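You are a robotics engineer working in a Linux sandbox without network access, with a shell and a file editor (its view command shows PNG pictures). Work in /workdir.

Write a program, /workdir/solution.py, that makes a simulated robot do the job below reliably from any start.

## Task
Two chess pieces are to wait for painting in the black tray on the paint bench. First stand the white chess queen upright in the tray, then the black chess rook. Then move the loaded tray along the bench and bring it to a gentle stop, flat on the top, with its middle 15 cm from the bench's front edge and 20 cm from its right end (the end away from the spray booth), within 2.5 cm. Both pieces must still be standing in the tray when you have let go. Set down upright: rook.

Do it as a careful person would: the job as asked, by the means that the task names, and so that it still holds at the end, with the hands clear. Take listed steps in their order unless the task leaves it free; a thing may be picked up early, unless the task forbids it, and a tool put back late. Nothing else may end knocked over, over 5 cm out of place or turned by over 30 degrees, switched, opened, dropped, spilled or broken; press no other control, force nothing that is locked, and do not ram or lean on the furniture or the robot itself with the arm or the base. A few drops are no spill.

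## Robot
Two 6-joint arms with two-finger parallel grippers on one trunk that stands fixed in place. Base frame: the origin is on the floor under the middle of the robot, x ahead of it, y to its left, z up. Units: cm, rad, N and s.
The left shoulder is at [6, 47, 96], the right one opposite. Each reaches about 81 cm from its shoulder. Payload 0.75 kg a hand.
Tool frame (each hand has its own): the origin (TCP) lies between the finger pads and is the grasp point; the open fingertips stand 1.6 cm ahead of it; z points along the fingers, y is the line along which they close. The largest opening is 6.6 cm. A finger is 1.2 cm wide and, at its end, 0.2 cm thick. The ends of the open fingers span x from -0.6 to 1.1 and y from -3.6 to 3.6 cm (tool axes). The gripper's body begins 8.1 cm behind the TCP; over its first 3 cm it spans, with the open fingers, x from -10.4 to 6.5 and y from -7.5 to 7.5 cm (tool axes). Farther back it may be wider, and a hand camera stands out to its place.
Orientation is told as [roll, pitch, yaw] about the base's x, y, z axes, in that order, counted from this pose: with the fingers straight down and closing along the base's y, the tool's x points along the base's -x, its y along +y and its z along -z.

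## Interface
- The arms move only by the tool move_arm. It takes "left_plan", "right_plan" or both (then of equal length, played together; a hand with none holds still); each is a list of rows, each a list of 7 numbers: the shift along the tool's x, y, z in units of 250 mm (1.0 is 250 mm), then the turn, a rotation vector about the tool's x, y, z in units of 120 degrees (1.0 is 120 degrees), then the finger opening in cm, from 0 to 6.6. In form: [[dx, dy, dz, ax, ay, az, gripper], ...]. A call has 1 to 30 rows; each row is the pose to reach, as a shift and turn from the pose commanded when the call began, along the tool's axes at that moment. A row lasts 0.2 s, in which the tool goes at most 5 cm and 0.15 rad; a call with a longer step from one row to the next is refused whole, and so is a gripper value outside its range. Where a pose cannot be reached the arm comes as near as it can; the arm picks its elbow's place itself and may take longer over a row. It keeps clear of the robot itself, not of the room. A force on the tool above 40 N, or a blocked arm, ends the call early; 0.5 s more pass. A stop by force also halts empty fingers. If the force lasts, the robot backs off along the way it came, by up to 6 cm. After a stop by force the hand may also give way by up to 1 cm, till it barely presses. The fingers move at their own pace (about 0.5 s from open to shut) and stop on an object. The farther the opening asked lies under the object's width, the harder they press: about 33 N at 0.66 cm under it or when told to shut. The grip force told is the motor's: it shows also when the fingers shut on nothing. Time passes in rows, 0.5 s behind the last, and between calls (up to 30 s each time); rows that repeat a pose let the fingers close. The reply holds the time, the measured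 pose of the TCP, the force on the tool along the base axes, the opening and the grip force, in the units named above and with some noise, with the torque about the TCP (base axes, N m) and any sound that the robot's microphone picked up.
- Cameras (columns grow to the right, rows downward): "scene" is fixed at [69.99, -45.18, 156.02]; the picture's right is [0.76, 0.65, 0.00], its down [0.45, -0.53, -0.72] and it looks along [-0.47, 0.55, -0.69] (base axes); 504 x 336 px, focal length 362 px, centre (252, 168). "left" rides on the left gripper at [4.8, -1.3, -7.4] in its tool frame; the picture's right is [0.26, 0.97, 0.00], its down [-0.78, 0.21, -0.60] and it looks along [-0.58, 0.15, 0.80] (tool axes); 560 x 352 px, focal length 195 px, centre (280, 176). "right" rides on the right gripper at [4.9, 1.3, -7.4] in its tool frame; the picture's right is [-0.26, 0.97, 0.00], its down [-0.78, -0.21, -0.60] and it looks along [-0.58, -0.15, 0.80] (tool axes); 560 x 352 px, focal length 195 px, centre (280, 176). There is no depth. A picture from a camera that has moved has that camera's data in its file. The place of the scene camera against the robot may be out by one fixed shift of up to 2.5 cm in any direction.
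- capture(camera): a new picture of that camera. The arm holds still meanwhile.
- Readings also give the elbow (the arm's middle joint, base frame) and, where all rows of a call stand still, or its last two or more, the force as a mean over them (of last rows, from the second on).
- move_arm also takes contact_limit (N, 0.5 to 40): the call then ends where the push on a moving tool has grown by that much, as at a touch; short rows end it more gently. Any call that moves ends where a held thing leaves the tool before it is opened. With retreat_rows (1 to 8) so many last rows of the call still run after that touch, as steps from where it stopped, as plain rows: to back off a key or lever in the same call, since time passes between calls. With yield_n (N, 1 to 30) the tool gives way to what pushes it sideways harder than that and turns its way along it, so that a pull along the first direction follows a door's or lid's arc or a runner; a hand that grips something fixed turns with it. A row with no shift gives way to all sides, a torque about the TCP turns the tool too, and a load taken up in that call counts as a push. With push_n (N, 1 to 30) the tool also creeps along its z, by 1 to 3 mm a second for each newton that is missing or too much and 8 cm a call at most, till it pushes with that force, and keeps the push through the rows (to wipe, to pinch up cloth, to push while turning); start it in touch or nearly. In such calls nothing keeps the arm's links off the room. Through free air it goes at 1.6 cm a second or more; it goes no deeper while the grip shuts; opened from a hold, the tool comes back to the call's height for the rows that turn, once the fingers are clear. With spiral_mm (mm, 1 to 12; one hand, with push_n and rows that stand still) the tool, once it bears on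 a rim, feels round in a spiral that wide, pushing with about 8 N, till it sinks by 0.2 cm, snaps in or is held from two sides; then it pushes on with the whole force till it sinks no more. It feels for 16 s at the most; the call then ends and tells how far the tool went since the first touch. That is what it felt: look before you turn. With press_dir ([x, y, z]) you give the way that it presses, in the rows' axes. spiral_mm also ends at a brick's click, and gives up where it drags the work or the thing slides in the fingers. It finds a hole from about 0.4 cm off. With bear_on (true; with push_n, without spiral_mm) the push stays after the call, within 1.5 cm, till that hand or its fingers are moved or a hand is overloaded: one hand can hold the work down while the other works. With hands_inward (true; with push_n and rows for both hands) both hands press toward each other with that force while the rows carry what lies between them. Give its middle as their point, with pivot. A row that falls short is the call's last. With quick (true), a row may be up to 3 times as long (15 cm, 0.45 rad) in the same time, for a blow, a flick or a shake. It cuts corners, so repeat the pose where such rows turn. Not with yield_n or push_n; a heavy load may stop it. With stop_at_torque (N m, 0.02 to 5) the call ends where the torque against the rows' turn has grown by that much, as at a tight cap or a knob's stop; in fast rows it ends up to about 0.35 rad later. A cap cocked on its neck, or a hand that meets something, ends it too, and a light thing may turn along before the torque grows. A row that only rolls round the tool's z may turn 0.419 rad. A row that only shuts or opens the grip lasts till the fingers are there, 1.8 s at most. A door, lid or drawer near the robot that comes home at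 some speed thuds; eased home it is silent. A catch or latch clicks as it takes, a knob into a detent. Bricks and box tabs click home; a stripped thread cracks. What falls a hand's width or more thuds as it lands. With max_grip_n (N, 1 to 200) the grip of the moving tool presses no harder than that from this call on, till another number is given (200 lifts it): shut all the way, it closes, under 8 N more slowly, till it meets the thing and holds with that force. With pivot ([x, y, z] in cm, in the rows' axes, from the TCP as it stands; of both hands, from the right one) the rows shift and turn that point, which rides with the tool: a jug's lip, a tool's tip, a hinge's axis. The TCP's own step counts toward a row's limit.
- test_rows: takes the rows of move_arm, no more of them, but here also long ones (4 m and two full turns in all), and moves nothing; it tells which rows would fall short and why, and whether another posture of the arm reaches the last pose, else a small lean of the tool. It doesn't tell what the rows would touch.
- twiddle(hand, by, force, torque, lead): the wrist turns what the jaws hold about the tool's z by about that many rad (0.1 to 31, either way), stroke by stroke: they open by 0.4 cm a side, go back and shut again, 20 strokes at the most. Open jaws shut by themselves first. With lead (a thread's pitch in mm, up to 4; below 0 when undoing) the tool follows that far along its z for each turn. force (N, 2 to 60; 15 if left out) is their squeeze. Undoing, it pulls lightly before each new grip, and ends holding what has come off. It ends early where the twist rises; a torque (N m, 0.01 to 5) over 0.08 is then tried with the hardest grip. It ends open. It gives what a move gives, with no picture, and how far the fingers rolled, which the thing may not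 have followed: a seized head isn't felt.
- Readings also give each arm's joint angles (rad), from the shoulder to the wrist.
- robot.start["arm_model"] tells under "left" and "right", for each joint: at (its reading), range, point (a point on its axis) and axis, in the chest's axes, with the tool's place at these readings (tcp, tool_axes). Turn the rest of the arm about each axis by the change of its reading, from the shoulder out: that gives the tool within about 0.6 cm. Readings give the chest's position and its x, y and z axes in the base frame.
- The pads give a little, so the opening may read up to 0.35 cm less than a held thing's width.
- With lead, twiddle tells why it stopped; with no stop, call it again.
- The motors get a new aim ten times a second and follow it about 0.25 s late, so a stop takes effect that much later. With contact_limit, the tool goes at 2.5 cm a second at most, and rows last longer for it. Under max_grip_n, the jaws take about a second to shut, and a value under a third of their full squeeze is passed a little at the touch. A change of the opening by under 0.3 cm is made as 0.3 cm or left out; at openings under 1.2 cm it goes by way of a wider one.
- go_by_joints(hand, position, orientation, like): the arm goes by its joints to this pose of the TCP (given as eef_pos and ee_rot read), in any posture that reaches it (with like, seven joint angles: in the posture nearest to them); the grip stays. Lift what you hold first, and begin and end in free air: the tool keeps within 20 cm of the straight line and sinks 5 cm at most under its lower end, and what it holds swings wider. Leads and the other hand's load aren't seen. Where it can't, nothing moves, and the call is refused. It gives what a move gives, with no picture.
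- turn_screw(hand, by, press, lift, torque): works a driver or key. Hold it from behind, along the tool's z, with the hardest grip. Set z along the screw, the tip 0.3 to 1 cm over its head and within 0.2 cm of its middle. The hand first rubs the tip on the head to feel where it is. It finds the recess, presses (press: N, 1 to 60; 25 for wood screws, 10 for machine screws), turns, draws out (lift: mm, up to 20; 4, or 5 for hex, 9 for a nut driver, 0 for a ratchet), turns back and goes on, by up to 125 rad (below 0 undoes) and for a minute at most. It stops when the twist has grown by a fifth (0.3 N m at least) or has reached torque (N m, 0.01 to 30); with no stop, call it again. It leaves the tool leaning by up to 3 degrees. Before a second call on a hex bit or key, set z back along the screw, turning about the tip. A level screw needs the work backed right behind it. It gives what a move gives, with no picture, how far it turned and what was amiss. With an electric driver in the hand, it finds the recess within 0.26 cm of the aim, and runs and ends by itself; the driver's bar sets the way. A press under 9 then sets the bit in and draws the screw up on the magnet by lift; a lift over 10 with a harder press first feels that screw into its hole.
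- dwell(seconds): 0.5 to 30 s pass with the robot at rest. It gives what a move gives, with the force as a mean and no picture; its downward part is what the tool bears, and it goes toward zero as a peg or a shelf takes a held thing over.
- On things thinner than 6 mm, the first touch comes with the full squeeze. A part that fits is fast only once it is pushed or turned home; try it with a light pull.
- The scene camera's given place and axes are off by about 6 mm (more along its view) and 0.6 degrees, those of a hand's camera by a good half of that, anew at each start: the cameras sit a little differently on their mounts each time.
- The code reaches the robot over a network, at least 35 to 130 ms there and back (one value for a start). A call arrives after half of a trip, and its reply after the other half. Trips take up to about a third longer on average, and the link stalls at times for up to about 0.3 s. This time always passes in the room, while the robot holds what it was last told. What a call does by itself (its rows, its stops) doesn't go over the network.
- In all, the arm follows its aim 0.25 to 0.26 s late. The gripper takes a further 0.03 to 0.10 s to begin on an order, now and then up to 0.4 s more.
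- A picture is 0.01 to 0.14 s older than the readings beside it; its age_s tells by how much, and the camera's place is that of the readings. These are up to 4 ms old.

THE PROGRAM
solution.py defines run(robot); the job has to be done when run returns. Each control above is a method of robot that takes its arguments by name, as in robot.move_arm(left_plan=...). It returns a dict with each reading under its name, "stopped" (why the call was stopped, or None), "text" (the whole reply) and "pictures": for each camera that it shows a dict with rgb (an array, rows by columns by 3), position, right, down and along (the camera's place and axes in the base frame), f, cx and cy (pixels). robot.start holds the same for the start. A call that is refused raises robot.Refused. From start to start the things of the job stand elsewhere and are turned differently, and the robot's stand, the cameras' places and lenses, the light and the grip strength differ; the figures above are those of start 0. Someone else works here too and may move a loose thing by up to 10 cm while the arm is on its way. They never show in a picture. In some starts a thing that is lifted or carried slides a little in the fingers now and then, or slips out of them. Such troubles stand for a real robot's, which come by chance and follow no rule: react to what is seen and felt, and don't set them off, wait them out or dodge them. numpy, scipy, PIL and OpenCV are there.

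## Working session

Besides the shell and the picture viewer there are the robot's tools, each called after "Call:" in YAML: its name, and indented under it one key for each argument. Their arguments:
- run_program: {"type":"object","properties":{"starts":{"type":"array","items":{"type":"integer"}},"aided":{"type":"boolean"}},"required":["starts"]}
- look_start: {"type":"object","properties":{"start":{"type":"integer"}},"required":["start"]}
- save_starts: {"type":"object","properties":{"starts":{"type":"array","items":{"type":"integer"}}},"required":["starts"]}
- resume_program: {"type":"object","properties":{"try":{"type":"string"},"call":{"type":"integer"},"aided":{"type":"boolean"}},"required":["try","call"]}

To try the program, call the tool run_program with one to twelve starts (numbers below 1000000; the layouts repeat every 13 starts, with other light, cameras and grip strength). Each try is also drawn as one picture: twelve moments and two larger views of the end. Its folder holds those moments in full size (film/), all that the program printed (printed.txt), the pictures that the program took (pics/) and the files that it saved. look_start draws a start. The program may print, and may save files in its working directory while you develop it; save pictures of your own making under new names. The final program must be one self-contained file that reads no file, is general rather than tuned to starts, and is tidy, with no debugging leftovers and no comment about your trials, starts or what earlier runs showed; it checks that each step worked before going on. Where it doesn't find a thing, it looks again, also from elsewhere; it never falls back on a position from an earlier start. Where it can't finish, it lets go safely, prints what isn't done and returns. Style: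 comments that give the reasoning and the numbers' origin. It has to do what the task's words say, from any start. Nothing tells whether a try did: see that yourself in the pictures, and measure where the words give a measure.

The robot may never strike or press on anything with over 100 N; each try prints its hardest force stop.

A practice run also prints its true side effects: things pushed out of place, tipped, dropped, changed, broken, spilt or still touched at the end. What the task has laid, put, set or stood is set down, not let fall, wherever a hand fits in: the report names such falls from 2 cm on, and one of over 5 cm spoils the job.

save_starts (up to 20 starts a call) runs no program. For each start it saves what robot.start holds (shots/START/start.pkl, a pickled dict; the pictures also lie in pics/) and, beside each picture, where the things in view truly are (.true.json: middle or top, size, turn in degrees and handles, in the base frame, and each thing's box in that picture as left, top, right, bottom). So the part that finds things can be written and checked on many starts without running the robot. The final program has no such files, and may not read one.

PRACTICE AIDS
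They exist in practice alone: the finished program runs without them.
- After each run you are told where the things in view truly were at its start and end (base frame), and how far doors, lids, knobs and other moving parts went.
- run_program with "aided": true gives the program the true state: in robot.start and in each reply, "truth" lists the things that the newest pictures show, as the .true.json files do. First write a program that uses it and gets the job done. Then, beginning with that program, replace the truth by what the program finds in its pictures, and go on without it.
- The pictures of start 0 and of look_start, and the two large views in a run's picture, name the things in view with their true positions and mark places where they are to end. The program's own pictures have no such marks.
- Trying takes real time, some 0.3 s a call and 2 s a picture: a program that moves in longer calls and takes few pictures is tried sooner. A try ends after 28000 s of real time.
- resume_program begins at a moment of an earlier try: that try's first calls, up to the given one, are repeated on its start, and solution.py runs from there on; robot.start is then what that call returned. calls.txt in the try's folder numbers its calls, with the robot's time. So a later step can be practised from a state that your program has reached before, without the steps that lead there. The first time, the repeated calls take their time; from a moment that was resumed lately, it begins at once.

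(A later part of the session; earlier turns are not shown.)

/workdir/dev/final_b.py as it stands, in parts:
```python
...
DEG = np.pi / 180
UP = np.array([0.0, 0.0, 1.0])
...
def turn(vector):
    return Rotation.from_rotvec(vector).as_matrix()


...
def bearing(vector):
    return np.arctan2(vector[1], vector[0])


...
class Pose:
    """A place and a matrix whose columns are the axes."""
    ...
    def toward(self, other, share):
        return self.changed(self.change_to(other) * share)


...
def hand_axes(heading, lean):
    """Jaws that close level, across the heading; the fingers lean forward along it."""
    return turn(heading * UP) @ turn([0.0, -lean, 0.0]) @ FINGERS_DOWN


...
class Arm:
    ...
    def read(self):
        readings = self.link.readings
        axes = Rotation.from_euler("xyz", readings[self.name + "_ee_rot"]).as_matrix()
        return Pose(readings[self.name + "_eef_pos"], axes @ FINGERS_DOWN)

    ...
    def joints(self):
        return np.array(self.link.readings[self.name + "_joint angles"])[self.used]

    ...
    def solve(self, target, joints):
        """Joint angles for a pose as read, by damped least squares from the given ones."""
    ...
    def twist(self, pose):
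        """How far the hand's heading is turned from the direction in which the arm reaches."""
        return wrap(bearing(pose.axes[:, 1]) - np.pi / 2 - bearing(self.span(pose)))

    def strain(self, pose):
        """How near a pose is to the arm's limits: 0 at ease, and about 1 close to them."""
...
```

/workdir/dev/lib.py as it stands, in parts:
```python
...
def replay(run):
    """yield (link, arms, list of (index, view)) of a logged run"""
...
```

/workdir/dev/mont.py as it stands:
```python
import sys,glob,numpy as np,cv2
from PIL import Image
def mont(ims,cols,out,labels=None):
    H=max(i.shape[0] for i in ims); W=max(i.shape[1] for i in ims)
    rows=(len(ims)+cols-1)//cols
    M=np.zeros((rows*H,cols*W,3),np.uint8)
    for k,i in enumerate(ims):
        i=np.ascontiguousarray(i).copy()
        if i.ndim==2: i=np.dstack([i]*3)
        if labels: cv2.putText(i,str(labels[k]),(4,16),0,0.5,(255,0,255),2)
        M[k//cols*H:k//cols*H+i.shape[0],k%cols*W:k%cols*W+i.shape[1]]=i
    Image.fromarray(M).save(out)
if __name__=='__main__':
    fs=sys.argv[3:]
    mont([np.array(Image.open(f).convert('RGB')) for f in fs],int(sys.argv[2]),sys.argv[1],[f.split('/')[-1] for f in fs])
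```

```bash
cd /workdir/dev; cat src/40_things.py src/70_scene.py
```

```text
# ------------------------------------------------------------------------------ things

# The sizes of the tray, which is always the same one; only its place and turn are sought.
TRAY_LENGTH, TRAY_WIDTH, TRAY_HEIGHT = 16.0, 11.0, 3.0
TRAY_CORNER, TRAY_WALL, TRAY_FLOOR = 2.75, 0.5, 0.4
TRAY_CORE = np.array([TRAY_WIDTH / 2 - TRAY_CORNER, TRAY_LENGTH / 2 - TRAY_CORNER, 0])
# Height and radius along each piece, measured from its outline.
QUEEN_PROFILE = [(0, 1.3), (0.33, 1.3), (0.8, 0.86), (2.5, 0.5), (2.6, 0.87), (2.9, 0.52),
                 (5.0, 1.0), (5.2, 0.42), (5.8, 0.18)]
ROOK_PROFILE = [(0, 1.3), (0.3, 1.3), (0.75, 0.88), (2.42, 0.5), (2.52, 0.85), (2.8, 0.52),
                (3.45, 0.92), (4.6, 0.92)]
ROUND = np.array([level(angle) for angle in np.arange(60) * 6 * DEG])


def turned_rings(profile):
    heights, radii = np.array(profile).T
    steps = np.union1d(heights, np.arange(0, heights[-1], 0.2))
    return np.interp(steps, heights, radii)[:, None, None] * ROUND + steps[:, None, None] * UP


def tray_rings():
    """A box with round corners; its x is across the tray and its y along it."""
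    around = np.array([level(angle) for angle in np.arange(120) * 3 * DEG]) * [6, 8, 0]
    core = np.clip(around, -TRAY_CORE, TRAY_CORE)
    rim = core + TRAY_CORNER * (around - core) / np.linalg.norm(around - core, axis=1)[:, None]
    return rim + np.linspace(0, TRAY_HEIGHT, 9)[:, None, None] * UP


def facing(eye, points):
    """Two axes across the line of sight to these points, and where they appear on them, in cm."""
    ahead = points.reshape(-1, 3).mean(0) - eye
    distance = np.linalg.norm(ahead)
    across = np.linalg.svd(ahead[None])[2][1:]
    depths = ((points - eye) @ ahead / distance).clip(0.5)
    return across, (points - eye) @ across.T * distance / depths[..., None]


def outline(eye, rings):
    """Points of a solid that make its outline from this eye, and their directions outward."""
    across, flat = facing(eye, rings)
    flat = (flat - flat.min((0, 1))) * 190 / np.ptp(flat, axis=(0, 1)).max() + 5
    canvas = np.zeros((200, 200), np.uint8)
    fill_slices(canvas, flat, 1)
    border = cv2.findContours(canvas, cv2.RETR_EXTERNAL, cv2.CHAIN_APPROX_NONE)[0][0][:, 0]
    way = (np.roll(border, -4, 0) - np.roll(border, 4, 0))[::8]
    outward = way[:, ::-1] * [-1, 1] / np.linalg.norm(way, axis=1, keepdims=True).clip(1)
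    nearest = cKDTree(flat.reshape(-1, 2)).query(border[::8])[1]
    return rings.reshape(-1, 3)[nearest], outward @ across


class Thing:
    """A solid made of rings, with its origin in the middle of its underside."""

    def __init__(self, name, cue, rings):
        self.name, self.cue, self.rings = name, cue, rings
        self.height = rings[-1, 0, 2]
        self.pose = None

    def middle(self, pose=None):
        return (pose or self.pose)(self.height / 2 * UP)

    def upright(self, pose=None):
        return (pose or self.pose).axes[2, 2] > np.cos(15 * DEG)

    def edges(self, eye, pose):
        """Points on its edges, their directions outward, and how many make the outline."""
        points, outward = outline(eye, pose(self.rings))
        return points, outward, len(points)

    def by_outline(self, view, pose, blur):
        """Probes on both sides of its edges, and a judge of how far the cue falls between."""
        eye = view.camera().place
        points, outward, length = self.edges(eye, pose)
        # A step of under a pixel and a half would be lost in the picture's own blur.
        step = max(blur, 1.5 * np.linalg.norm(self.middle(pose) - eye) / view.focal)
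        probes = points + np.multiply.outer(np.array([-1, -2.6, 1, 2.6]) * step, outward)

        def judge(pixels, free):
            pixels = pixels.reshape(len(pixels), 4, -1, 2)
            values, seen = sample(view.cues[self.cue], pixels), sample(free, pixels).min(1)
            fall = (values[:, :2] - values[:, 2:]).mean(1)
            return (fall * seen).sum(1) / length, seen[:, :length].mean(1)

        return probes.reshape(-1, 3), judge

    def fit(self, frees, method, pose, spread, shares=(1.0, 0.25, 0.08)):
        """Move the solid until it suits the views best, as judged by `method`.

        `frees` holds each view's usable pixels. `spread` tells how far the solid may be turned
        about, and shifted along, its own heading, the level line across that, and the upright.
        Returns the pose, its mark from 0 to 1, and how many whole sights of it were had.
        """
        axes = turn((bearing(pose.axes[:, 1]) - np.pi / 2) * UP)
        for share in shares:
            middle, sights = self.middle(pose), []
            for view, free in frees.items():
                probes, judge = method(view, pose, 0.2 if share == 1 else 0.1)
                if sample(free, view.project(probes)[None]).any():
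                    sights.append((view, view.camera(), probes - middle, judge))
            if not sights:
                return pose, 0.0, 0.0

            def measure(changes):
                turns, shifts = turn(changes[:, :3] @ axes.T), middle + changes[:, 3:] @ axes.T
                return np.sum([judge(view.project(probes @ turns.transpose(0, 2, 1)
                                                  + shifts[:, None], camera), frees[view])
                               for view, camera, probes, judge in sights], 0)

            change = climb(lambda changes: measure(changes)[0], spread * share, 400, 6)[0]
            turning = turn(axes @ change[:3])
            pose = Pose(middle + axes @ change[3:] + turning @ (pose.place - middle),
                        turning @ pose.axes)
        (total,), (shown,) = measure(change[None])
        return pose, total / max(shown, 0.25), shown


class Tray(Thing):
    def __init__(self):
        super().__init__("tray", "dark", tray_rings())

    def edges(self, eye, pose):
        """A wall seen at a slant mirrors the wood; the black then begins at its rim instead."""
        points, outward, length = super().edges(eye, pose)
        rim, rim_outward = outline(eye, pose(self.rings[[-1, -1]]))
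        near = cKDTree(points).query(rim)[0] > 1.0
        return np.vstack([points, rim[near]]), np.vstack([outward, rim_outward[near]]), length

    def covers(self, view, rings, inset):
        """The pixels that the solid between two rings would cover, if so many cm slimmer a side."""
        scale = 1 - 2 * inset / np.array([TRAY_WIDTH, TRAY_LENGTH, np.inf])
        canvas = np.zeros_like(view.free)
        fill_slices(canvas, view.project(self.pose(self.rings[rings] * scale)), 1)
        return canvas

    def zones(self, view):
        """What is seen through the opening: 1 for floor, -1 for wall, 0 within 4 mm of edges."""
        floor, not_wall = (self.covers(view, [1, 1], TRAY_WALL + gap) for gap in (0.4, -0.3))
        return self.covers(view, [-1, -1], TRAY_WALL + 0.4) * (floor + not_wall - 1)

    def is_astray(self, view, free):
        """Whether wood shows where it should be, or black in a band round that place.

        A hand close by sees too little of its outline to tell. A shift by 3 cm changes a tenth
        or more of one of the two areas; a mask that is some mm off, under a thirtieth.
        """
        core, near, far = (self.covers(view, [0, -1], inset) * free for inset in (1, -1.2, -4))
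        return any((wrong * area).sum() > 0.06 * max(area.sum(), 1500)    # pixels
                   for wrong, area in ((view.wood, core), (view.cues["dark"] > 0.85, far - near)))


class Piece(Thing):
    """A chess piece; `head` is the height of the middle of its head, where it is gripped."""

    def __init__(self, name, cue, profile, head):
        super().__init__(name, cue, turned_rings(profile))
        self.head = head
        corners = np.array([(0, 0), *profile, (self.height, 0)])
        line = np.vstack([np.linspace(a, b, int(np.linalg.norm(b - a) / 0.08) + 2)[1:]
                          for a, b in zip(corners, corners[1:])])
        way = np.gradient(line, axis=0)
        way /= np.linalg.norm(way, axis=1, keepdims=True)
        self.skin = (line[:, 1, None, None] * ROUND + line[:, 0, None, None] * UP).reshape(-1, 3)
        self.normals = (way[:, 0, None, None] * ROUND - way[:, 1, None, None] * UP).reshape(-1, 3)

    def resting(self, floor, heading=0.0, tilt=0.0):
        """The pose in which it touches the floor, with its middle over that point of it."""
        axes = turn(heading * UP) @ turn([0.0, tilt, 0.0])
        place = floor - self.height / 2 * axes[:, 2] * [1, 1, 0]
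        return Pose(place - (self.rings @ axes[2]).min() * UP, axes)

    def by_shading(self, view, pose, blur):
        """Probes on and round it, and a judge of how well their brightness suits its shape.

        Black on the black tray has no outline. But the light comes from above and the piece is
        glossy: a face is the brighter the more it looks up, mirrors what is above, and is seen
        at a slant. The weights were fitted to pictures, as log brightness over the tray's floor.
        """
        eye, skin, cell = view.camera().place, pose(self.skin), 0.12 + blur / 2
        across, flat = facing(eye, skin)
        cells = np.rint(flat / cell).astype(int).clip(-30, 30) + 35
        nearest = np.full((71, 71), -1)
        order = np.argsort(-np.linalg.norm(skin - eye, axis=1))
        nearest[tuple(cells[order].T)] = order
        on = nearest[nearest >= 0]
        around = cv2.dilate(np.uint8(nearest >= 0), np.ones((5, 5))) > (nearest >= 0)
        probes = np.vstack([skin[on], skin.mean(0) + (np.argwhere(around) - 35) * cell @ across])
        normals, back = self.normals[on] @ pose.axes.T, np.cross(*across)
        back *= np.sign(back[2])
        squarely = (normals @ back).clip(0)
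        mirrored = 2 * squarely * normals[:, 2] - back[2]
        due = 0.36 * normals[:, 2].clip(0) + 0.44 * mirrored + 0.78 * (1 - squarely) ** 2 - 0.43

        def judge(pixels, zones):
            zone, shade, sums = sample(zones, pixels), sample(view.cues["shade"], pixels), 0
            # The walls are darker than the floor by 1. The two are taken apart, each about its
            # own mean, or the step between them would pass for the piece.
            for seen, behind in ((zone.clip(0), 0.0), ((-zone).clip(0), -1.0)):
                one, other = (values - (values * seen).sum(1, keepdims=True)
                              / (seen.sum(1, keepdims=True) + 1e-6)
                              for values in (shade, np.r_[due, np.full(around.sum(), behind)]))
                # The 0.1 keeps faint patterns, such as noise and soft shadows, from counting.
                terms = np.broadcast_arrays(one * other, one ** 2 + 0.1 ** 2, other ** 2, 1)
                sums = sums + (terms * seen).mean(2)
            product, power, due_power, shown = sums
            # A true match correlates by 0.4 to 0.7; the 1.35 puts that on the outlines' scale.
            return 1.35 * product / np.sqrt(power * due_power + 1e-9) * shown, shown

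        return probes, judge


def on_bench_spread(degrees, cm):
    return np.array([0, 0, degrees * DEG, cm, cm, 0])


def blobs(frees, cue, height, size, on_top, count):
    """The likeliest places of a thing this many cm across, seen alike by all views."""
    values, weights = overhead(frees, lambda view: view.cues[cue], height)
    weights = np.minimum(weights, 3)
    agreed = np.exp((np.log(values + 0.1) * weights).sum(0) / (weights.sum(0) + 1e-6)) - 0.1
    seen = weights.any(0) & on_top
    inner, outer = (blurred(agreed * seen, cm / CELL) / (blurred(seen, cm / CELL) + 0.05)
                    for cm in (size / 4, size))
    # Counting the surroundings double keeps the corners of larger things out.
    peaks = np.where(seen, inner - 2 * outer, -9)
    places = []
    for _ in range(count):
        places.append(GRID[np.unravel_index(peaks.argmax(), peaks.shape)])
        peaks[np.linalg.norm(GRID - places[-1], axis=-1) < size] = -9
    return places


# ------------------------------------------------------------------------------- the scene

# A fit in the right place is marked 0.55 to 0.9, and one on bare wood under 0.3. The best of
# all stains and shadows on the top may come to 0.45, so a search of it asks for more.
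FOUND_MARK, GOOD_MARK, POOR_MARK = 0.5, 0.45, 0.3
# The task says 15 cm from the front edge and 20 from the right end. The lip that the cameras
# see juts 1 cm beyond the bench's nominal front, and 15.5 is near enough to 15 from either.
GOAL = np.array([15.5, 20.0, 0.0])
SLOT = 2.6    # from the tray's middle: 2.6 cm stay free between the pieces and 3.6 to the walls
LYING = 95 * DEG    # the tilt of a piece on its side, as its head is the thinner end


class Scene:
    """What is known of the bench and of the things on it."""

    def __init__(self, arms):
        # Things are sought as far out as a hand can grip; beyond, the white wall begins.
        self.in_reach = np.min([np.linalg.norm(GRID - arm.shoulder, axis=-1)
                                for arm in arms], 0) < 80
        self.map = GrainMap()
        self.tray = Tray()
        self.queen = Piece("queen", "white", QUEEN_PROFILE, 4.5)
        self.rook = Piece("rook", "dark", ROOK_PROFILE, 4.0)
        self.things = [self.tray, self.queen, self.rook]
        self.corner = self.clutter = None

    def chart(self, left, right):
        self.map, views = GrainMap(), left + right
        self.map.build(left, right)
        self.map.on_top = self.inside_edges(GRID, find_corner(views)) > 0.75
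        self.map.adjust(views, 3)
        self.corner = find_corner(views)

    def inside_edges(self, points, corner=None):
        """How far points are from the nearer of the front edge and the right end."""
        return (corner or self.corner).inverse()(points)[..., :2].min(-1)

    def inside_tray(self, points):
        """How far points are inside the tray's walls; below 0 outside them."""
        if self.tray.pose is None:
            return np.full(np.shape(points)[:-1], -np.inf)
        beyond = (np.abs(self.tray.pose.inverse()(points)) - TRAY_CORE)[..., :2]
        return (TRAY_CORNER - TRAY_WALL - np.linalg.norm(beyond.clip(0), axis=-1)
                - beyond.max(-1).clip(None, 0))

    def through_wall(self, piece, pose):
        """Whether a piece would reach right through the tray's wall, as only a false fit can."""
        points = pose(piece.rings)
        depths = self.inside_tray(points[points[..., 2] < TOP + TRAY_HEIGHT - 0.3])
        return (depths > 0).any() and (depths < -TRAY_WALL).any()

    def floor_under(self, point):
        return np.array([point[0], point[1], TOP + TRAY_FLOOR * (self.inside_tray(point) > 0)])

    def let_rest(self, piece, pose):
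        """Expect a piece that is let go in this pose to stand or lie right below."""
        rest = (0.0, 0.0) if piece.upright(pose) else (bearing(pose.axes[:, 2]), LYING)
        piece.pose = piece.resting(self.floor_under(piece.middle(pose)), *rest)

    def stands_in_tray(self, piece):
        """Upright, with its foot (1.3 cm in radius) within the walls, give or take 0.3 cm."""
        return piece.upright() and self.inside_tray(piece.pose.place) > 1.0

    def tray_miss(self):
        return (self.corner(GOAL) - self.tray.pose.place) * [1, 1, 0]

    def others(self, *but):
        return [thing for thing in self.things if thing not in but and thing.pose is not None]

    def room(self, *but):
        return Room([] if self.clutter is None else [self.clutter], self.others(*but))

    def slots(self, piece):
        """Places in the tray that leave the fingers room beside the other piece."""
        other = self.rook if piece is self.queen else self.queen
        shares = [(0, -1), (0, 1), (0.5, -1.4), (-0.5, -1.4), (0.5, 1.4), (-0.5, 1.4)]
        places = self.tray.pose([[SLOT * x, SLOT * y, TRAY_FLOOR] for x, y in shares])
        gaps = cKDTree(other.pose(solid_points(other))).query(places + UP)[0]
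        return list(places[gaps > 3.0][:2])

    def free_places(self, piece, badness):
        """Some good places on the bare bench, 4 cm clear of all else and well off its edges."""
        places, best = GRID[::8, ::8].reshape(-1, 3), []
        places = places[self.inside_edges(places) > 9]
        gaps = self.room(piece).tree.query(places + UP, distance_upper_bound=9)[0]
        for place in sorted(places[gaps > 5.3], key=badness):
            if len(best) < 5 and all(np.linalg.norm(place - other) > 5 for other in best):
                best.append(place)
        return best

    # Fitting

    def black_on_black(self, thing, pose=None):
        """The rook in the tray: it takes several views from near by to be sure of it there."""
        return thing is self.rook and self.inside_tray(thing.middle(pose)) > 0

    def usable(self, thing, views):
        """The pixels of each view that can show a thing's outline."""
        hiding = self.others(thing) if thing.cue == "dark" else []
        return {view: view.uncovered(hiding, 5) * view.backdrop for view in views}

    def best_fit(self, thing, views, poses, spread):
        """The best fit from any of these poses: the pose, its mark, and how well it is seen."""
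        if self.black_on_black(thing, poses[0]):
            # From farther than 30 cm the rook's shading is lost in the grain of the picture.
            method, frees = thing.by_shading, {
                view: view.uncovered(self.others(thing, self.tray), 5)
                * self.tray.zones(view) for view in views
                if np.linalg.norm(view.camera().place - self.tray.pose.place) < 30}
        else:
            method, frees = thing.by_outline, self.usable(thing, views)

        def ranked(starts, shares):
            fits = (thing.fit(frees, method, start, spread, shares) for start in starts)
            fits = [(pose, mark * (thing is self.tray or not self.through_wall(thing, pose)), shown)
                    for pose, mark, shown in fits]
            return sorted(fits, key=lambda fit: -fit[1] * fit[2])

        return ranked([pose for pose, _, _ in ranked(poses, (1.0,))[:3]], (0.25, 0.08))[0]

    def refit(self, thing, views, cm):
        round_ = thing is not self.tray and thing.upright()
        return self.best_fit(thing, views, [thing.pose], on_bench_spread(0 if round_ else 5, cm))

    def follow(self, thing, views, cm=0.6, least=GOOD_MARK):
        """Measure a thing anew near its last place; returns whether it is there."""
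        pose, mark, _ = self.refit(thing, views, cm)
        note(f"follow {thing.name} {(pose.place - thing.pose.place)[:2]} {mark:.2f} shown {_:.2f}")
        if mark > least:
            thing.pose = pose
        return mark > least

    def has_moved(self, thing, view):
        """Whether this one view shows plainly that a thing is no longer at its place."""
        if self.black_on_black(thing) or np.linalg.norm(view.camera().place - thing.middle()) > 40:
            return False
        if thing is self.tray:
            return thing.is_astray(view, self.usable(thing, [view])[view])
        pose, mark, shown = self.refit(thing, [view], 0.4)
        note(f"glance {thing.name} {(pose.place - thing.pose.place)[:2]} {mark:.2f} shown {shown:.2f}")
        return shown > 0.5 and (mark < POOR_MARK or mark > GOOD_MARK and np.linalg.norm(
            thing.middle(pose) - thing.middle()) > 1.5)

    def find_tray(self, views):
        places = blobs({view: view.free for view in views}, "dark", 2.0, 12.0,
                       self.map.on_top & self.in_reach, 2)
        poses = [Pose(place, turn(angle * DEG * UP)) for place in places for angle in (-60, 0, 60)]
        pose, mark, shown = self.best_fit(self.tray, views, poses, on_bench_spread(25, 2))
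        return Pose(pose.place, turn(wrap(bearing(pose.axes[:, 0]), np.pi) * UP)), mark, shown

    def find_piece(self, piece, views, places):
        """The best fit near these places: standing, else lying, else propped on the tray's rim."""
        by_tray, fits = [place for place in places if self.inside_tray(place) > -3], []
        propped = on_bench_spread(20, 1.2) + [0, 12 * DEG, 0, 0, 0, 0.3]
        for spots, tilts, spread in ((places, [0.0], on_bench_spread(0, 1.2)),
                                     (places, [LYING], on_bench_spread(20, 1.2)),
                                     (by_tray, [60 * DEG, 125 * DEG], propped)):
            poses = [piece.resting(self.floor_under(spot), heading * DEG, tilt) for spot in spots
                     for tilt in tilts for heading in (range(0, 360, 45) if tilt else [0])]
            if poses and not any(mark > 0.65 for _, mark, _ in fits):
                fits.append(self.best_fit(piece, views, poses, spread))
                note(f"  hypothesis {tilts[0] / DEG:.0f} {piece.middle(fits[-1][0])} {fits[-1][1]:.2f} shown {fits[-1][2]:.2f}")
        # One view alone cannot tell a standing piece from a lying one, or from a stain.
        return max(fits, key=lambda fit: fit[1] * min(fit[2], 2), default=(None, 0.0, 0.0))

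    def find(self, thing, views):
        """Search the whole top; returns whether the thing was found."""
        if thing is self.tray:
            pose, mark, shown = self.find_tray(views)
        else:
            places = blobs(self.usable(thing, views), thing.cue, 1.2, 3.0,
                           self.map.on_top & self.in_reach, 6)
            places = [p for p in places if thing is self.queen or self.inside_tray(p) < 0]
            pose, mark, shown = self.find_piece(thing, views, places)
            if mark < FOUND_MARK and thing is self.rook and self.tray.pose is not None:
                places = self.tray.pose([[x, y, 0] for x in (-1.8, 1.8) for y in (-4, 0, 4)])
                pose, mark, shown = self.find_piece(thing, views, places)
        note(f"find {thing.name} {thing.middle(pose)} axis {pose.axes[:, 2]} {mark:.2f} shown {shown:.2f}")
        found = mark > FOUND_MARK and shown > 1.2
        if found:
            thing.pose = pose
        return found

    def missing(self, things, views):
        """Measure things anew, near their last places or else anywhere; returns those not seen.

        A fallen piece is always sought afresh, as it may have rolled or been mistaken.
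        """
        return [thing for thing in things
                if not (thing.pose and thing.upright() and self.follow(thing, views))
                and not self.find(thing, views)]
```

```bash
cd /workdir/dev; cat src/30_view.py; cat mk.py; cat fault.py resume.py rec.py; cat /tmp/ed.py; ls; ls /workdir; ls /workdir/tries 2>/dev/null | tail -30
```

```text
# ---------------------------------------------------------------------------- pictures

# A finger as its camera sees it, in tool axes, with y counted outward from its pad: the two
# corners of the tip, and the two edges that run back from them (per cm along the finger).
TIP_FAR, TIP_NEAR = np.array([-0.32, 0.07, 1.6]), np.array([0.75, 0.12, 1.6])
EDGE_FAR, EDGE_NEAR = np.array([-0.136, 0.0, -1.0]), np.array([0.20, 0.43, -1.0])
FINGER_COVER = np.array([TIP_FAR + 10.5 * EDGE_FAR, TIP_FAR, TIP_NEAR, TIP_NEAR + 3 * EDGE_NEAR,
                         [2.3, 1.0, -3.6], [2.3, 5.0, -3.0], [-1.7, 9.0, -8.9]])


def camera_pose(picture):
    axes = np.array([picture["right"], picture["down"], picture["along"]], float).T
    return Pose(picture["position"], orthonormal(axes))


def on_finger(points, side, width):
    return (points + [0.0, width / 2, 0.0]) * [1, side, 1]


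def sample(image, pixels):
    """The image between its pixels; 0 outside."""
    flat = np.clip(pixels, -9, 9999).astype(np.float32).reshape(len(pixels), -1, 2)
    return cv2.remap(image, flat, None, cv2.INTER_LINEAR).reshape(pixels.shape[:-1])


def blurred(image, sigma):
    return cv2.GaussianBlur(image.astype(np.float32), (0, 0), sigma)


def fill_slices(canvas, pixels, value):
    rings = np.rint(pixels).clip(-9999, 9999).astype(np.int32)
    for lower, upper in zip(rings, rings[1:]):
        cv2.fillConvexPoly(canvas, cv2.convexHull(np.vstack([lower, upper])), value)


class View:
    """A hand camera's picture, told apart into wood, dark and white."""

    def __init__(self, picture, arm):
        self.arm, self.width, self.error = arm, arm.width(), arm.error.copy()
        self.read = camera_pose(picture) @ arm.told_mount.inverse()
        self.focal, self.centre = picture["f"], np.array([picture["cx"], picture["cy"]]) - 0.5
        self.rgb = blurred(picture["rgb"], 0.6) + 2

    def hand(self):
        return self.read.changed(self.error)

    def camera(self):
        return self.hand() @ self.arm.mount

    def project(self, points, camera=None):
        seen = (camera or self.camera()).inverse()(points)
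        return self.centre + self.focal * seen[..., :2] / np.maximum(seen[..., 2:], 0.01)

    def rays(self, pixels):
        """Lines of sight in the camera's own axes."""
        flat = (pixels - self.centre) / self.focal
        return np.concatenate([flat, np.ones_like(flat[..., :1])], -1)

    def uncovered(self, things, margin):
        """The pixels that show neither the fingers nor one of these things."""
        free = np.ones_like(self.free)
        for thing in things:
            if thing.pose is not None:
                fill_slices(free, self.project(thing.pose(thing.rings)), 0)
        return cv2.erode(free, np.ones((margin, margin))) * self.free

    def classify(self):
        """Colours count against this picture's wood, as light and colour cast vary."""
        free = np.ones(self.rgb.shape[:2], np.uint8)
        for side in (-1, 1):
            corners = self.project(on_finger(FINGER_COVER, side, self.width), self.arm.mount)
            cv2.fillPoly(free, [np.rint(corners).astype(np.int32)], 0)
        self.free = cv2.erode(free, np.ones((9, 9))).astype(np.float32)
        red, green, blue = np.moveaxis(self.rgb, -1, 0)
        light, warmth = self.rgb.mean(-1), np.log(red / blue)
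        tint = np.log(red * blue / green ** 2)
        # Pale wood has 1.3 to 1.7 times as much red as blue. The brighter half of such
        # pixels is the top; the floor and the bench's front are about half as bright.
        warm = (self.free > 0) & (warmth > 0.15) & (np.abs(tint + 0.15) < 0.2)
        if not warm.any():
            raise Trouble("a picture shows no bench top")
        top = warm & (light >= 0.75 * np.percentile(light[warm], 90))
        red, green, blue = np.moveaxis(self.rgb / np.median(self.rgb[top], 0), -1, 0)
        self.light = (red + green + blue) / 3
        self.wood = ((np.log(blue / red) < 0.14) & (self.light > 0.35)
                     & (np.abs(np.log(red * blue / green ** 2)) < 0.2)).astype(np.float32)
        # The cues are linear in brightness, so that blur does not move their edges. Against
        # wood, a neutral colour has red, green and blue as 1 to 1.15 to 1.5; bigger steps mark
        # a coloured thing or a paint stain. On black things, only glints are brighter than 0.4.
        coloured = 8 * np.maximum(green - 1.22 * red, blue - 1.35 * green).clip(0)
        pale = 5 * (blue - red) / np.maximum(self.light, 0.5) - 3 * coloured
        self.cues = {"dark": np.clip(1.3 - 1.6 * self.light - coloured, 0, 1),
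                     "white": pale.clip(0, 1) * np.clip(3 * self.light - 0.6, 0, 1),
                     "shade": np.log(self.light.clip(0, 0.4) + 0.02),
                     "top": np.clip(self.light, 0, 1) * self.wood}
        return self


def calibrate_mount(arm, views):
    """Find where the camera sits against the fingers: its bracket is some mm off the drawing.

    The fingers are black in all of the pictures, while what lies behind them changes.
    """
    bright = np.log(np.max([view.rgb.mean(-1) for view in views], 0) + 20)
    along = np.linspace(0.12, 0.88, 8)[:, None]
    edges = [TIP_NEAR + 2.5 * (1 - along) * EDGE_NEAR, TIP_NEAR + along * (TIP_FAR - TIP_NEAR),
             TIP_FAR + 2.5 * along * EDGE_FAR]
    view = views[0]

    def score(shifts):
        total = 0
        for side, edge in itertools.product((-1, 1), edges):
            points = on_finger(edge, side, view.width) - shifts[:, None]
            pixels = view.project(points, arm.told_mount)
            way = pixels[:, -1:] - pixels[:, :1]
            out = way[..., ::-1] * [-side, side] / np.linalg.norm(way, axis=-1, keepdims=True)
            for step in (1, 3):
                total = total + (sample(bright, pixels + step * out)
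                                 - sample(bright, pixels - step * out)).mean(1)
        return total

    arm.mount = arm.told_mount.shifted(climb(score, np.full(3, 0.4), 4000)[0])
"""mk.py final|dev [fault]: build ../solution.py"""
import glob,re,sys,ast,collections
parts=[open(f).read().strip('\n') for f in sorted(glob.glob('/workdir/dev/src/*.py'))]
text='\n\n\n'.join(parts)+'\n'
text=re.sub(r'\n{4,}','\n\n\n',text)
final=re.sub(r'(?m)^ *note\(.*\n','',text)
tree=ast.parse(final)
for n,l in enumerate(final.split('\n'),1):
    if len(l)>100 or l!=l.rstrip(): print('long',n,len(l),l.strip()[:70])
used=collections.Counter([n.id for n in ast.walk(tree) if isinstance(n,ast.Name) and isinstance(n.ctx,ast.Load)]+[n.attr for n in ast.walk(tree) if isinstance(n,ast.Attribute) and isinstance(n.ctx,ast.Load)])
for n in ast.walk(tree):
    name=n.name if isinstance(n,(ast.FunctionDef,ast.ClassDef)) else n.id if isinstance(n,ast.Name) and isinstance(n.ctx,ast.Store) else n.attr if isinstance(n,ast.Attribute) and isinstance(n.ctx,ast.Store) else None
    if name and not used[name] and not name.startswith('_') and name!='run': print('unused',name,n.lineno)
for f in ast.walk(tree):
    if isinstance(f,ast.FunctionDef):
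        loads={n.id for n in ast.walk(f) if isinstance(n,ast.Name) and isinstance(n.ctx,ast.Load)}
        for n in ast.walk(f):
            nm=n.id if isinstance(n,ast.Name) and isinstance(n.ctx,ast.Store) else n.arg if isinstance(n,ast.arg) else None
            if nm and nm not in loads and nm not in('_','self'): print('unused local',f.name,nm,n.lineno)
if sys.argv[1]=='final': out=final
else: out=text+open('/workdir/dev/rec.py').read()+''.join(open(f'/workdir/dev/{n}.py').read() for n in sys.argv[2:])
open('/workdir/solution.py','w').write(out); print(len(out.split('\n')),'lines')


# ---- dev only: drop a carried piece, to exercise the recovery
import random as _random
_drop=dict(left=_random.choice([1,2]),done=False)
_get=_Rec.__getattr__
def _faulty(s,n):
    g=_get(s,n)
    if n!='move_arm': return g
    def h(**k):
        a='left' if 'left_plan' in k else 'right'; rows=k[a+'_plan']
        last=[r for _,_,r in s.log if 'left_width' in r][-1]
        if not _drop['done'] and rows[0][6]==0 and 1.1<last[a+'_width']<2.4 and np.linalg.norm(rows[-1][:3])*25>8:
            _drop['left']-=1
            if _drop['left']==0:
                _drop['done']=True
                j=max(5,int(len(rows)*_random.choice([_random.uniform(.1,.7),1.0]))); rows=[list(r) for r in rows[:j]]
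                ang=_random.choice([0,25,40,-30])*DEG
                for q in range(6):
                    r=list(rows[j-1]); r[3:6]=turn_vector(turn(np.array(r[3:6])*120*DEG)@turn([0,-ang*(q+1)/6,0]))/(120*DEG); r=[float(x) for x in r]; rows.append(r)
                rows=rows[:30]
                note(f'FAULT drop after {j} rows, tilt {ang/DEG:.0f}')
                g(**{a+'_plan':rows})
                g(**{a+'_plan':[[0.]*6+[3.6]]*3})
                r=dict(g(**{a+'_plan':[[0.]*6+[0.]]*3})); r['stopped']='the held thing left the tool'
                return r
        return g(**k)
    return h
_Rec.__getattr__=_faulty


# ---- dev only: begin in the middle of an earlier try
_logged=run
def run(robot):
    if 'arm_model' in robot.start and 'left' in robot.start.get('pictures',{}) and robot.start.get('t',0)<1: return _logged(robot)
    first=_pickle.load(open('/workdir/runs/027_start307/log.pkl','rb'))[0][2]
    print('start has',[k for k in ('arm_model','pictures','chest position') if k in robot.start])
    now=robot.dwell(seconds=0.5)
    start={**first,**robot.start,**now,'pictures':{n:robot.capture(camera=n)['pictures'][n] for n in('left','right')}}
    class Second:
        Refused=robot.Refused
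        def __getattr__(s,n): return getattr(robot,n)
    r=Second(); r.start=start; _logged(r)


# ---- dev only: record every reply
import pickle as _pickle
np.set_printoptions(linewidth=200,suppress=True,precision=2)
_rec=None
def note(text):
    t=f'[{len(_rec.log)-1}] {text}'; open('notes.txt','a').write(t+'\n')
    if text.startswith('TROUBLE'): print(t[:150])
class _Rec:
    def __init__(s,robot): s._r=robot; s.start=robot.start; s.Refused=robot.Refused; s.log=[('start',{},robot.start)]
    def __getattr__(s,n):
        f=getattr(s._r,n)
        def g(**k):
            r=f(**k); s.log.append((n,k,r)); return r
        return g
_run=run
def run(robot):
    global _rec
    _rec=r=_Rec(robot)
    try: _run(r)
    finally: _pickle.dump(r.log,open('log.pkl','wb'))
import re
def sub(f,a,b,cnt=1):
    p='/workdir/dev/src/'+f; s=open(p).read()
    assert s.count(a)>=1,(f,a)
    assert cnt==0 or s.count(a)==cnt,(f,a,s.count(a))
    open(p,'w').write(s.replace(a,b))
a2.py
a3.py
a4.py
a5.py
a6.py
a7.py
a8.py
b1.py
b2.py
b3.py
b4.py
b5.py
b6.py
ba0.py
ba1.py
ba2.py
ba3.py
ba4.py
base.py
c1.py
c10.py
c11.py
c12.py
c13.py
c14.py
c15.py
c16.py
c17.py
c18.py
c19.py
c2.py
c20.py
c3.py
c4.py
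c5.py
c6.py
c7.py
c8.py
c9.py
d1.py
d10.py
d11.py
d12.py
d2.py
d3.py
d4.py
d5.py
d6.py
d7.py
d8.py
d9.py
e1.py
e2.py
e3.py
ev.py
ev2.py
f1.py
f2.py
f3.py
f4.py
f5.py
fault.py
final_a.py
final_b.py
lib.py
m1.png
m2.png
mc.py
mk.py
mont.py
ortho.py
rec.py
reg.py
resume.py
sh.py
sheet.py
sheet_a.png
sheet_b.png
shuffle.py
src
src_v1
src_v2
src_v3
src_v4
t_reach.py
t_slide.py
tl.py
tr.py
__pycache__
dev
pics
runs
shots
solution.py
start0
```

```bash
cd /workdir/dev; cp -r src src_v5; cat f5.py; cat lib.py; grep -n "def locate" -A48 src/35_map.py; ls /workdir/runs | tail -5
```

```text
exec(open('lib.py').read())
note=lambda t:None
L,sc,V,S=restore('027_start307',25); arms=[S[0].arm,S[4].arm]
print(arms[0].limits.T, arms[0].hand_length, arms[0].upper_arm, arms[0].forearm, arms[0].shoulder)
for th in sc.things: sc.find(th,S)
sc.clutter=clutter(S,sc.map.on_top,sc.things)
sc.queen.pose=Pose([55.4,11.4,90.4])
print('corner',sc.corner.place)
r=sc.rook; room=sc.room(r)
spare=sc.free_places(r,lambda p:max(np.linalg.norm(p-a.shoulder) for a in arms)); print(np.array(spare)[:,:2].tolist())
for x,y in ((38,2),(43,0),(38,-12),(50,-5),(40,20)):
    t=time.time(); s=''
    for h in range(0,360,30):
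        r.pose=r.resting(np.array([x,y,TOP]),h*DEG,LYING)
        c,plan=plan_move(arms,room,r,spare,0.)
        s+=f'{h}:'+(f'{c:.1f}{plan[0].name[0]}{lean_of(plan[1])/DEG:.0f} ' if plan else '-- ')
    print(x,y,s,f'{(time.time()-t)/12:.1f}s')
import glob,pickle,sys,types,time,json
sys.path.insert(0,'/workdir/dev')
for _f in sorted(glob.glob('/workdir/dev/src/*.py')): exec(compile(open(_f).read(),_f,'exec'))
from mont import mont
np.set_printoptions(linewidth=200,suppress=True,precision=2)
def log(run): return pickle.load(open(f'/workdir/runs/{run}/log.pkl','rb'))
class Fake:
    class Refused(Exception): pass
    def __init__(s,L): s.start=L[0][2]
def replay(run):
    """yield (link, arms, list of (index, view)) of a logged run"""
    L=log(run); link=Link(Fake(L)); arms={n:Arm(link,n) for n in ('left','right')}; V=[]
    for i,(n,k,r) in enumerate(L):
        if 'left_width' in r: link.readings=r
        for c,p in (r.get('pictures') or {}).items():
            if c in arms:
                v=View(p,arms[c]); v.index=i; v.raw=p['rgb']; v.truth={t['name']:t for t in r.get('truth',[])}; V.append(v)
    return L,link,arms,V
def u8(a): return (np.clip(a,0,1)*255).astype('u1')
note=print
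def restore(run,upto=10**9):
    """survey + locate every later view; cached"""
    import os
    L,link,arms,V=replay(run); V=[v for v in V if 0<v.index<=upto]; S=V[:2*len(SURVEY)]
    for a in arms.values(): calibrate_mount(a,[v for v in S if v.arm is a])
    for v in V: v.classify()
    sc=Scene(list(arms.values())); f=f'/tmp/rest_{run}_{upto}.pkl'
    if os.path.exists(f):
        E,sc.corner=pickle.load(open(f,'rb')); sc.corner=Pose(*sc.corner); sc.map.on_top=sc.inside_edges(GRID)>0.75
        for v,e in zip(V,E): v.error=e
        for v in S: sc.map.add(v)
    else:
        sc.chart(S[:4],S[4:]); last={v.arm:v.error for v in S[::-1]}
        for v in V[len(S):]:
            v.error=last[v.arm]; sc.map.locate(v); last[v.arm]=v.error
        pickle.dump(([v.error for v in V],(sc.corner.place,sc.corner.axes)),open(f,'wb'))
    for v in V: v.backdrop=sc.map.backdrop(v)
    return L,sc,{v.index:v for v in V},S
def draw(v,th,pose,o=None,col=(255,0,255),z=1):
    o=cv2.resize(v.raw,None,fx=z,fy=z,interpolation=cv2.INTER_CUBIC) if o is None else o
    p,n=outline(v.camera().place,pose(th.rings))
    for q in v.project(p):
        if np.abs(q).max()<2000: cv2.circle(o,tuple(np.rint((q+.5)*z-.5).astype(int)),0 if z==1 else 1,col,-1)
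    return o
125:    def locate(self, view):
126-        """Set a view's true pose; returns whether enough of the grain agrees on it."""
127-        expected = view.error
128-        # The readings' error changes by up to some 2 degrees and 0.5 cm with the posture.
129-        spread = errors_spread(2.0, 0.5)
130-        self.search([view], spread)
131-        for reach in (6, 3):
132-            found = list(matches(grain(view, self.on_top), self.picture(), reach))
133-            if len(found) < 6:
134-                view.error = expected
135-                return False
136-            here, there, weights = map(np.array, zip(*found))
137-            rays = view.rays(view.project(here))
138-
139-            def misfit(error):
140-                camera = view.read.changed(error) @ view.arm.mount
141-                miss = land(camera.place, rays @ camera.axes.T) - there[:, :2]
142-                return np.r_[(weights @ miss[..., None]).ravel(), (error - expected) / spread * 2]
143-
144-            fit = least_squares(misfit, view.error, x_scale=spread, loss="cauchy", f_scale=1.5)
145-            view.error = fit.x
146-        agreeing = np.sum(np.linalg.norm(fit.fun[:-6].reshape(-1, 2), axis=1) < 2)
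147-        # A few patches may agree by chance; the more surprising the pose, the more it takes.
148-        located = agreeing >= min(10 + 2 * np.sum(((view.error - expected) / spread) ** 2), 30)
149-        note(f"look {view.arm.name} agree {agreeing} {located} d {(view.error - expected)[:3] / DEG} {(view.error - expected)[3:]}")
150-        if not located:
151-            view.error = expected
152-        return located
153-
154-    def adjust(self, views, reach):
155-        """Fit all poses at once to the grain that the views share, and draw the map anew.
156-
157-        The readings give the scale and the frame: an arm's error stays within about 0.7
158-        degrees and 0.15 cm while the hand keeps its direction, and is itself some degrees
159-        and some mm (in height, also whatever the top differs from TOP).
160-        """
161-        grains = [grain(view, self.on_top) for view in views]
162-        found = [(i, j, views[i].rays(views[i].project(here)),
163-                  views[j].rays(views[j].project(there)), weight)
164-                 for i, j in itertools.combinations(range(len(views)), 2)
165-                 for here, there, weight in matches(grains[i], grains[j], reach)]
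166-        # Two views that fit share some 90 patches of grain; by chance, under 10.
167-        pairs = Counter(match[:2] for match in found)
168-        if sum(count > 20 for count in pairs.values()) < len(views) * (len(views) - 1) / 4:
169-            raise Trouble("the pictures of the bench top do not fit together")
170-        first, second, first_rays, second_rays, weights = map(np.array, zip(*found))
171-        sides = np.array([view.arm.side for view in views])
172-        heights = np.array([view.camera().place[2] - TOP for view in views])
173-        own_spread = np.r_[[4 * DEG] * 3, 0.5, 0.5, 2.0]
026_start310
026_start311
027_start300
027_start307
028_start307
```

```bash
cd /workdir/dev; cat > g1.py <<'EOF'
exec(open('lib.py').read())
note=lambda t:None
L,link,arms,V=replay('027_start307')
link.readings=L[0][2]
for a in arms.values():
    print(a.name,a.limits.T,a.joints())
    for place in ([38,2,94],[38,-15,94],[48,0,94],[38,20,94]):
      for lean in (30,48):
        s=''
        for h in range(-180,180,15):
            hand=Pose(place,hand_axes(h*DEG,lean*DEG))
            if a.strain(hand)>1.2: continue
            j=a.joints(); st=a.read()
            mid=Pose(place,hand_axes(bearing(hand.place-a.shoulder),lean*DEG))
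            for t in np.linspace(0,1,6)[1:]: j=a.solve(st.toward(mid,t),j)
            for t in np.linspace(0,1,6)[1:]: j=a.solve(mid.toward(hand,t),j)
            j2=a.solve(hand@Pose(np.zeros(3),turn(.2*UP)),j)
            s+=f'{a.twist(hand)/DEG:.0f}:{j[-1]/DEG:.0f} '
        print(place,lean,s,(j2-j)[-1].round(2) if s else '')
EOF
python g1.py
```

```text
left [[-3.05 -1.82  0.03 -3.05 -1.83 -3.05]
 [ 3.05  1.22  3.11  3.05  2.2   3.05]] [1.04 0.18 1.17 0.   1.8  1.04]
[38, 2, 94] 30 -105:-103 -91:-94 -76:-83 -59:-70 -42:-54 -25:-34 -7:-10 12:17 30:40 47:59 64:74 80:86 95:96  -0.2
[38, 2, 94] 48 -96:-102 -81:-98 -64:-92 -47:-84 -28:-70 -7:-31 13:47 33:75 52:87 69:94 85:99 100:103  -0.2
[38, -15, 94] 30  
[38, -15, 94] 48 -34:-49 -16:-27 3:6 22:37 41:54  -0.2
[48, 0, 94] 30 -49:-53 -32:-37 -14:-17 4:5 22:26 39:45 56:59  -0.2
[48, 0, 94] 48 -70:-82 -53:-75 -34:-63 -15:-37 4:11 24:50 42:69 60:78 76:82  -0.2
[38, 20, 94] 30 -108:-116 -94:-105 -78:-94 -62:-80 -44:-64 -26:-41 -6:-11 13:22 32:50 51:70 68:85 84:98 99:109 113:119  -0.2
[38, 20, 94] 48 -114:-124 -100:-119 -86:-113 -69:-108 -51:-101 -30:-92 -8:-66 16:81 38:96 58:103 75:110 91:115 105:121  -0.2
right [[-3.05 -1.82  0.03 -3.05 -1.83 -3.05]
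 [ 3.05  1.22  3.11  3.05  2.2   3.05]] [1.06 0.39 0.85 0.   1.9  1.06]
[38, 2, 94] 30 -82:83 -66:72 -49:58 -32:41 -14:19 4:-5 22:-29 39:-49 56:-65 72:-77  0.2
[38, 2, 94] 48 -87:94 -71:90 -54:83 -35:71 -16:46 4:-15 24:-60 43:-77 61:-86 77:-92 93:-95  0.2
[38, -15, 94] 30 -102:110 -88:99 -72:87 -56:73 -38:55 -19:30 -0:-0 19:-30 38:-55 55:-73 72:-87 88:-99 102:-110  0.2
[38, -15, 94] 48 -108:119 -94:114 -79:108 -62:102 -43:95 -22:83 -0:0 22:-83 43:-95 62:-102 79:-108 94:-114 108:-119  0.2
[48, 0, 94] 30 -56:59 -39:45 -22:26 -4:5 14:-17 32:-37 49:-53  0.2
[48, 0, 94] 48 -76:82 -60:79 -42:69 -24:51 -4:11 15:-37 34:-63 53:-75 70:-82  0.2
[38, 20, 94] 30  
[38, 20, 94] 48  
```

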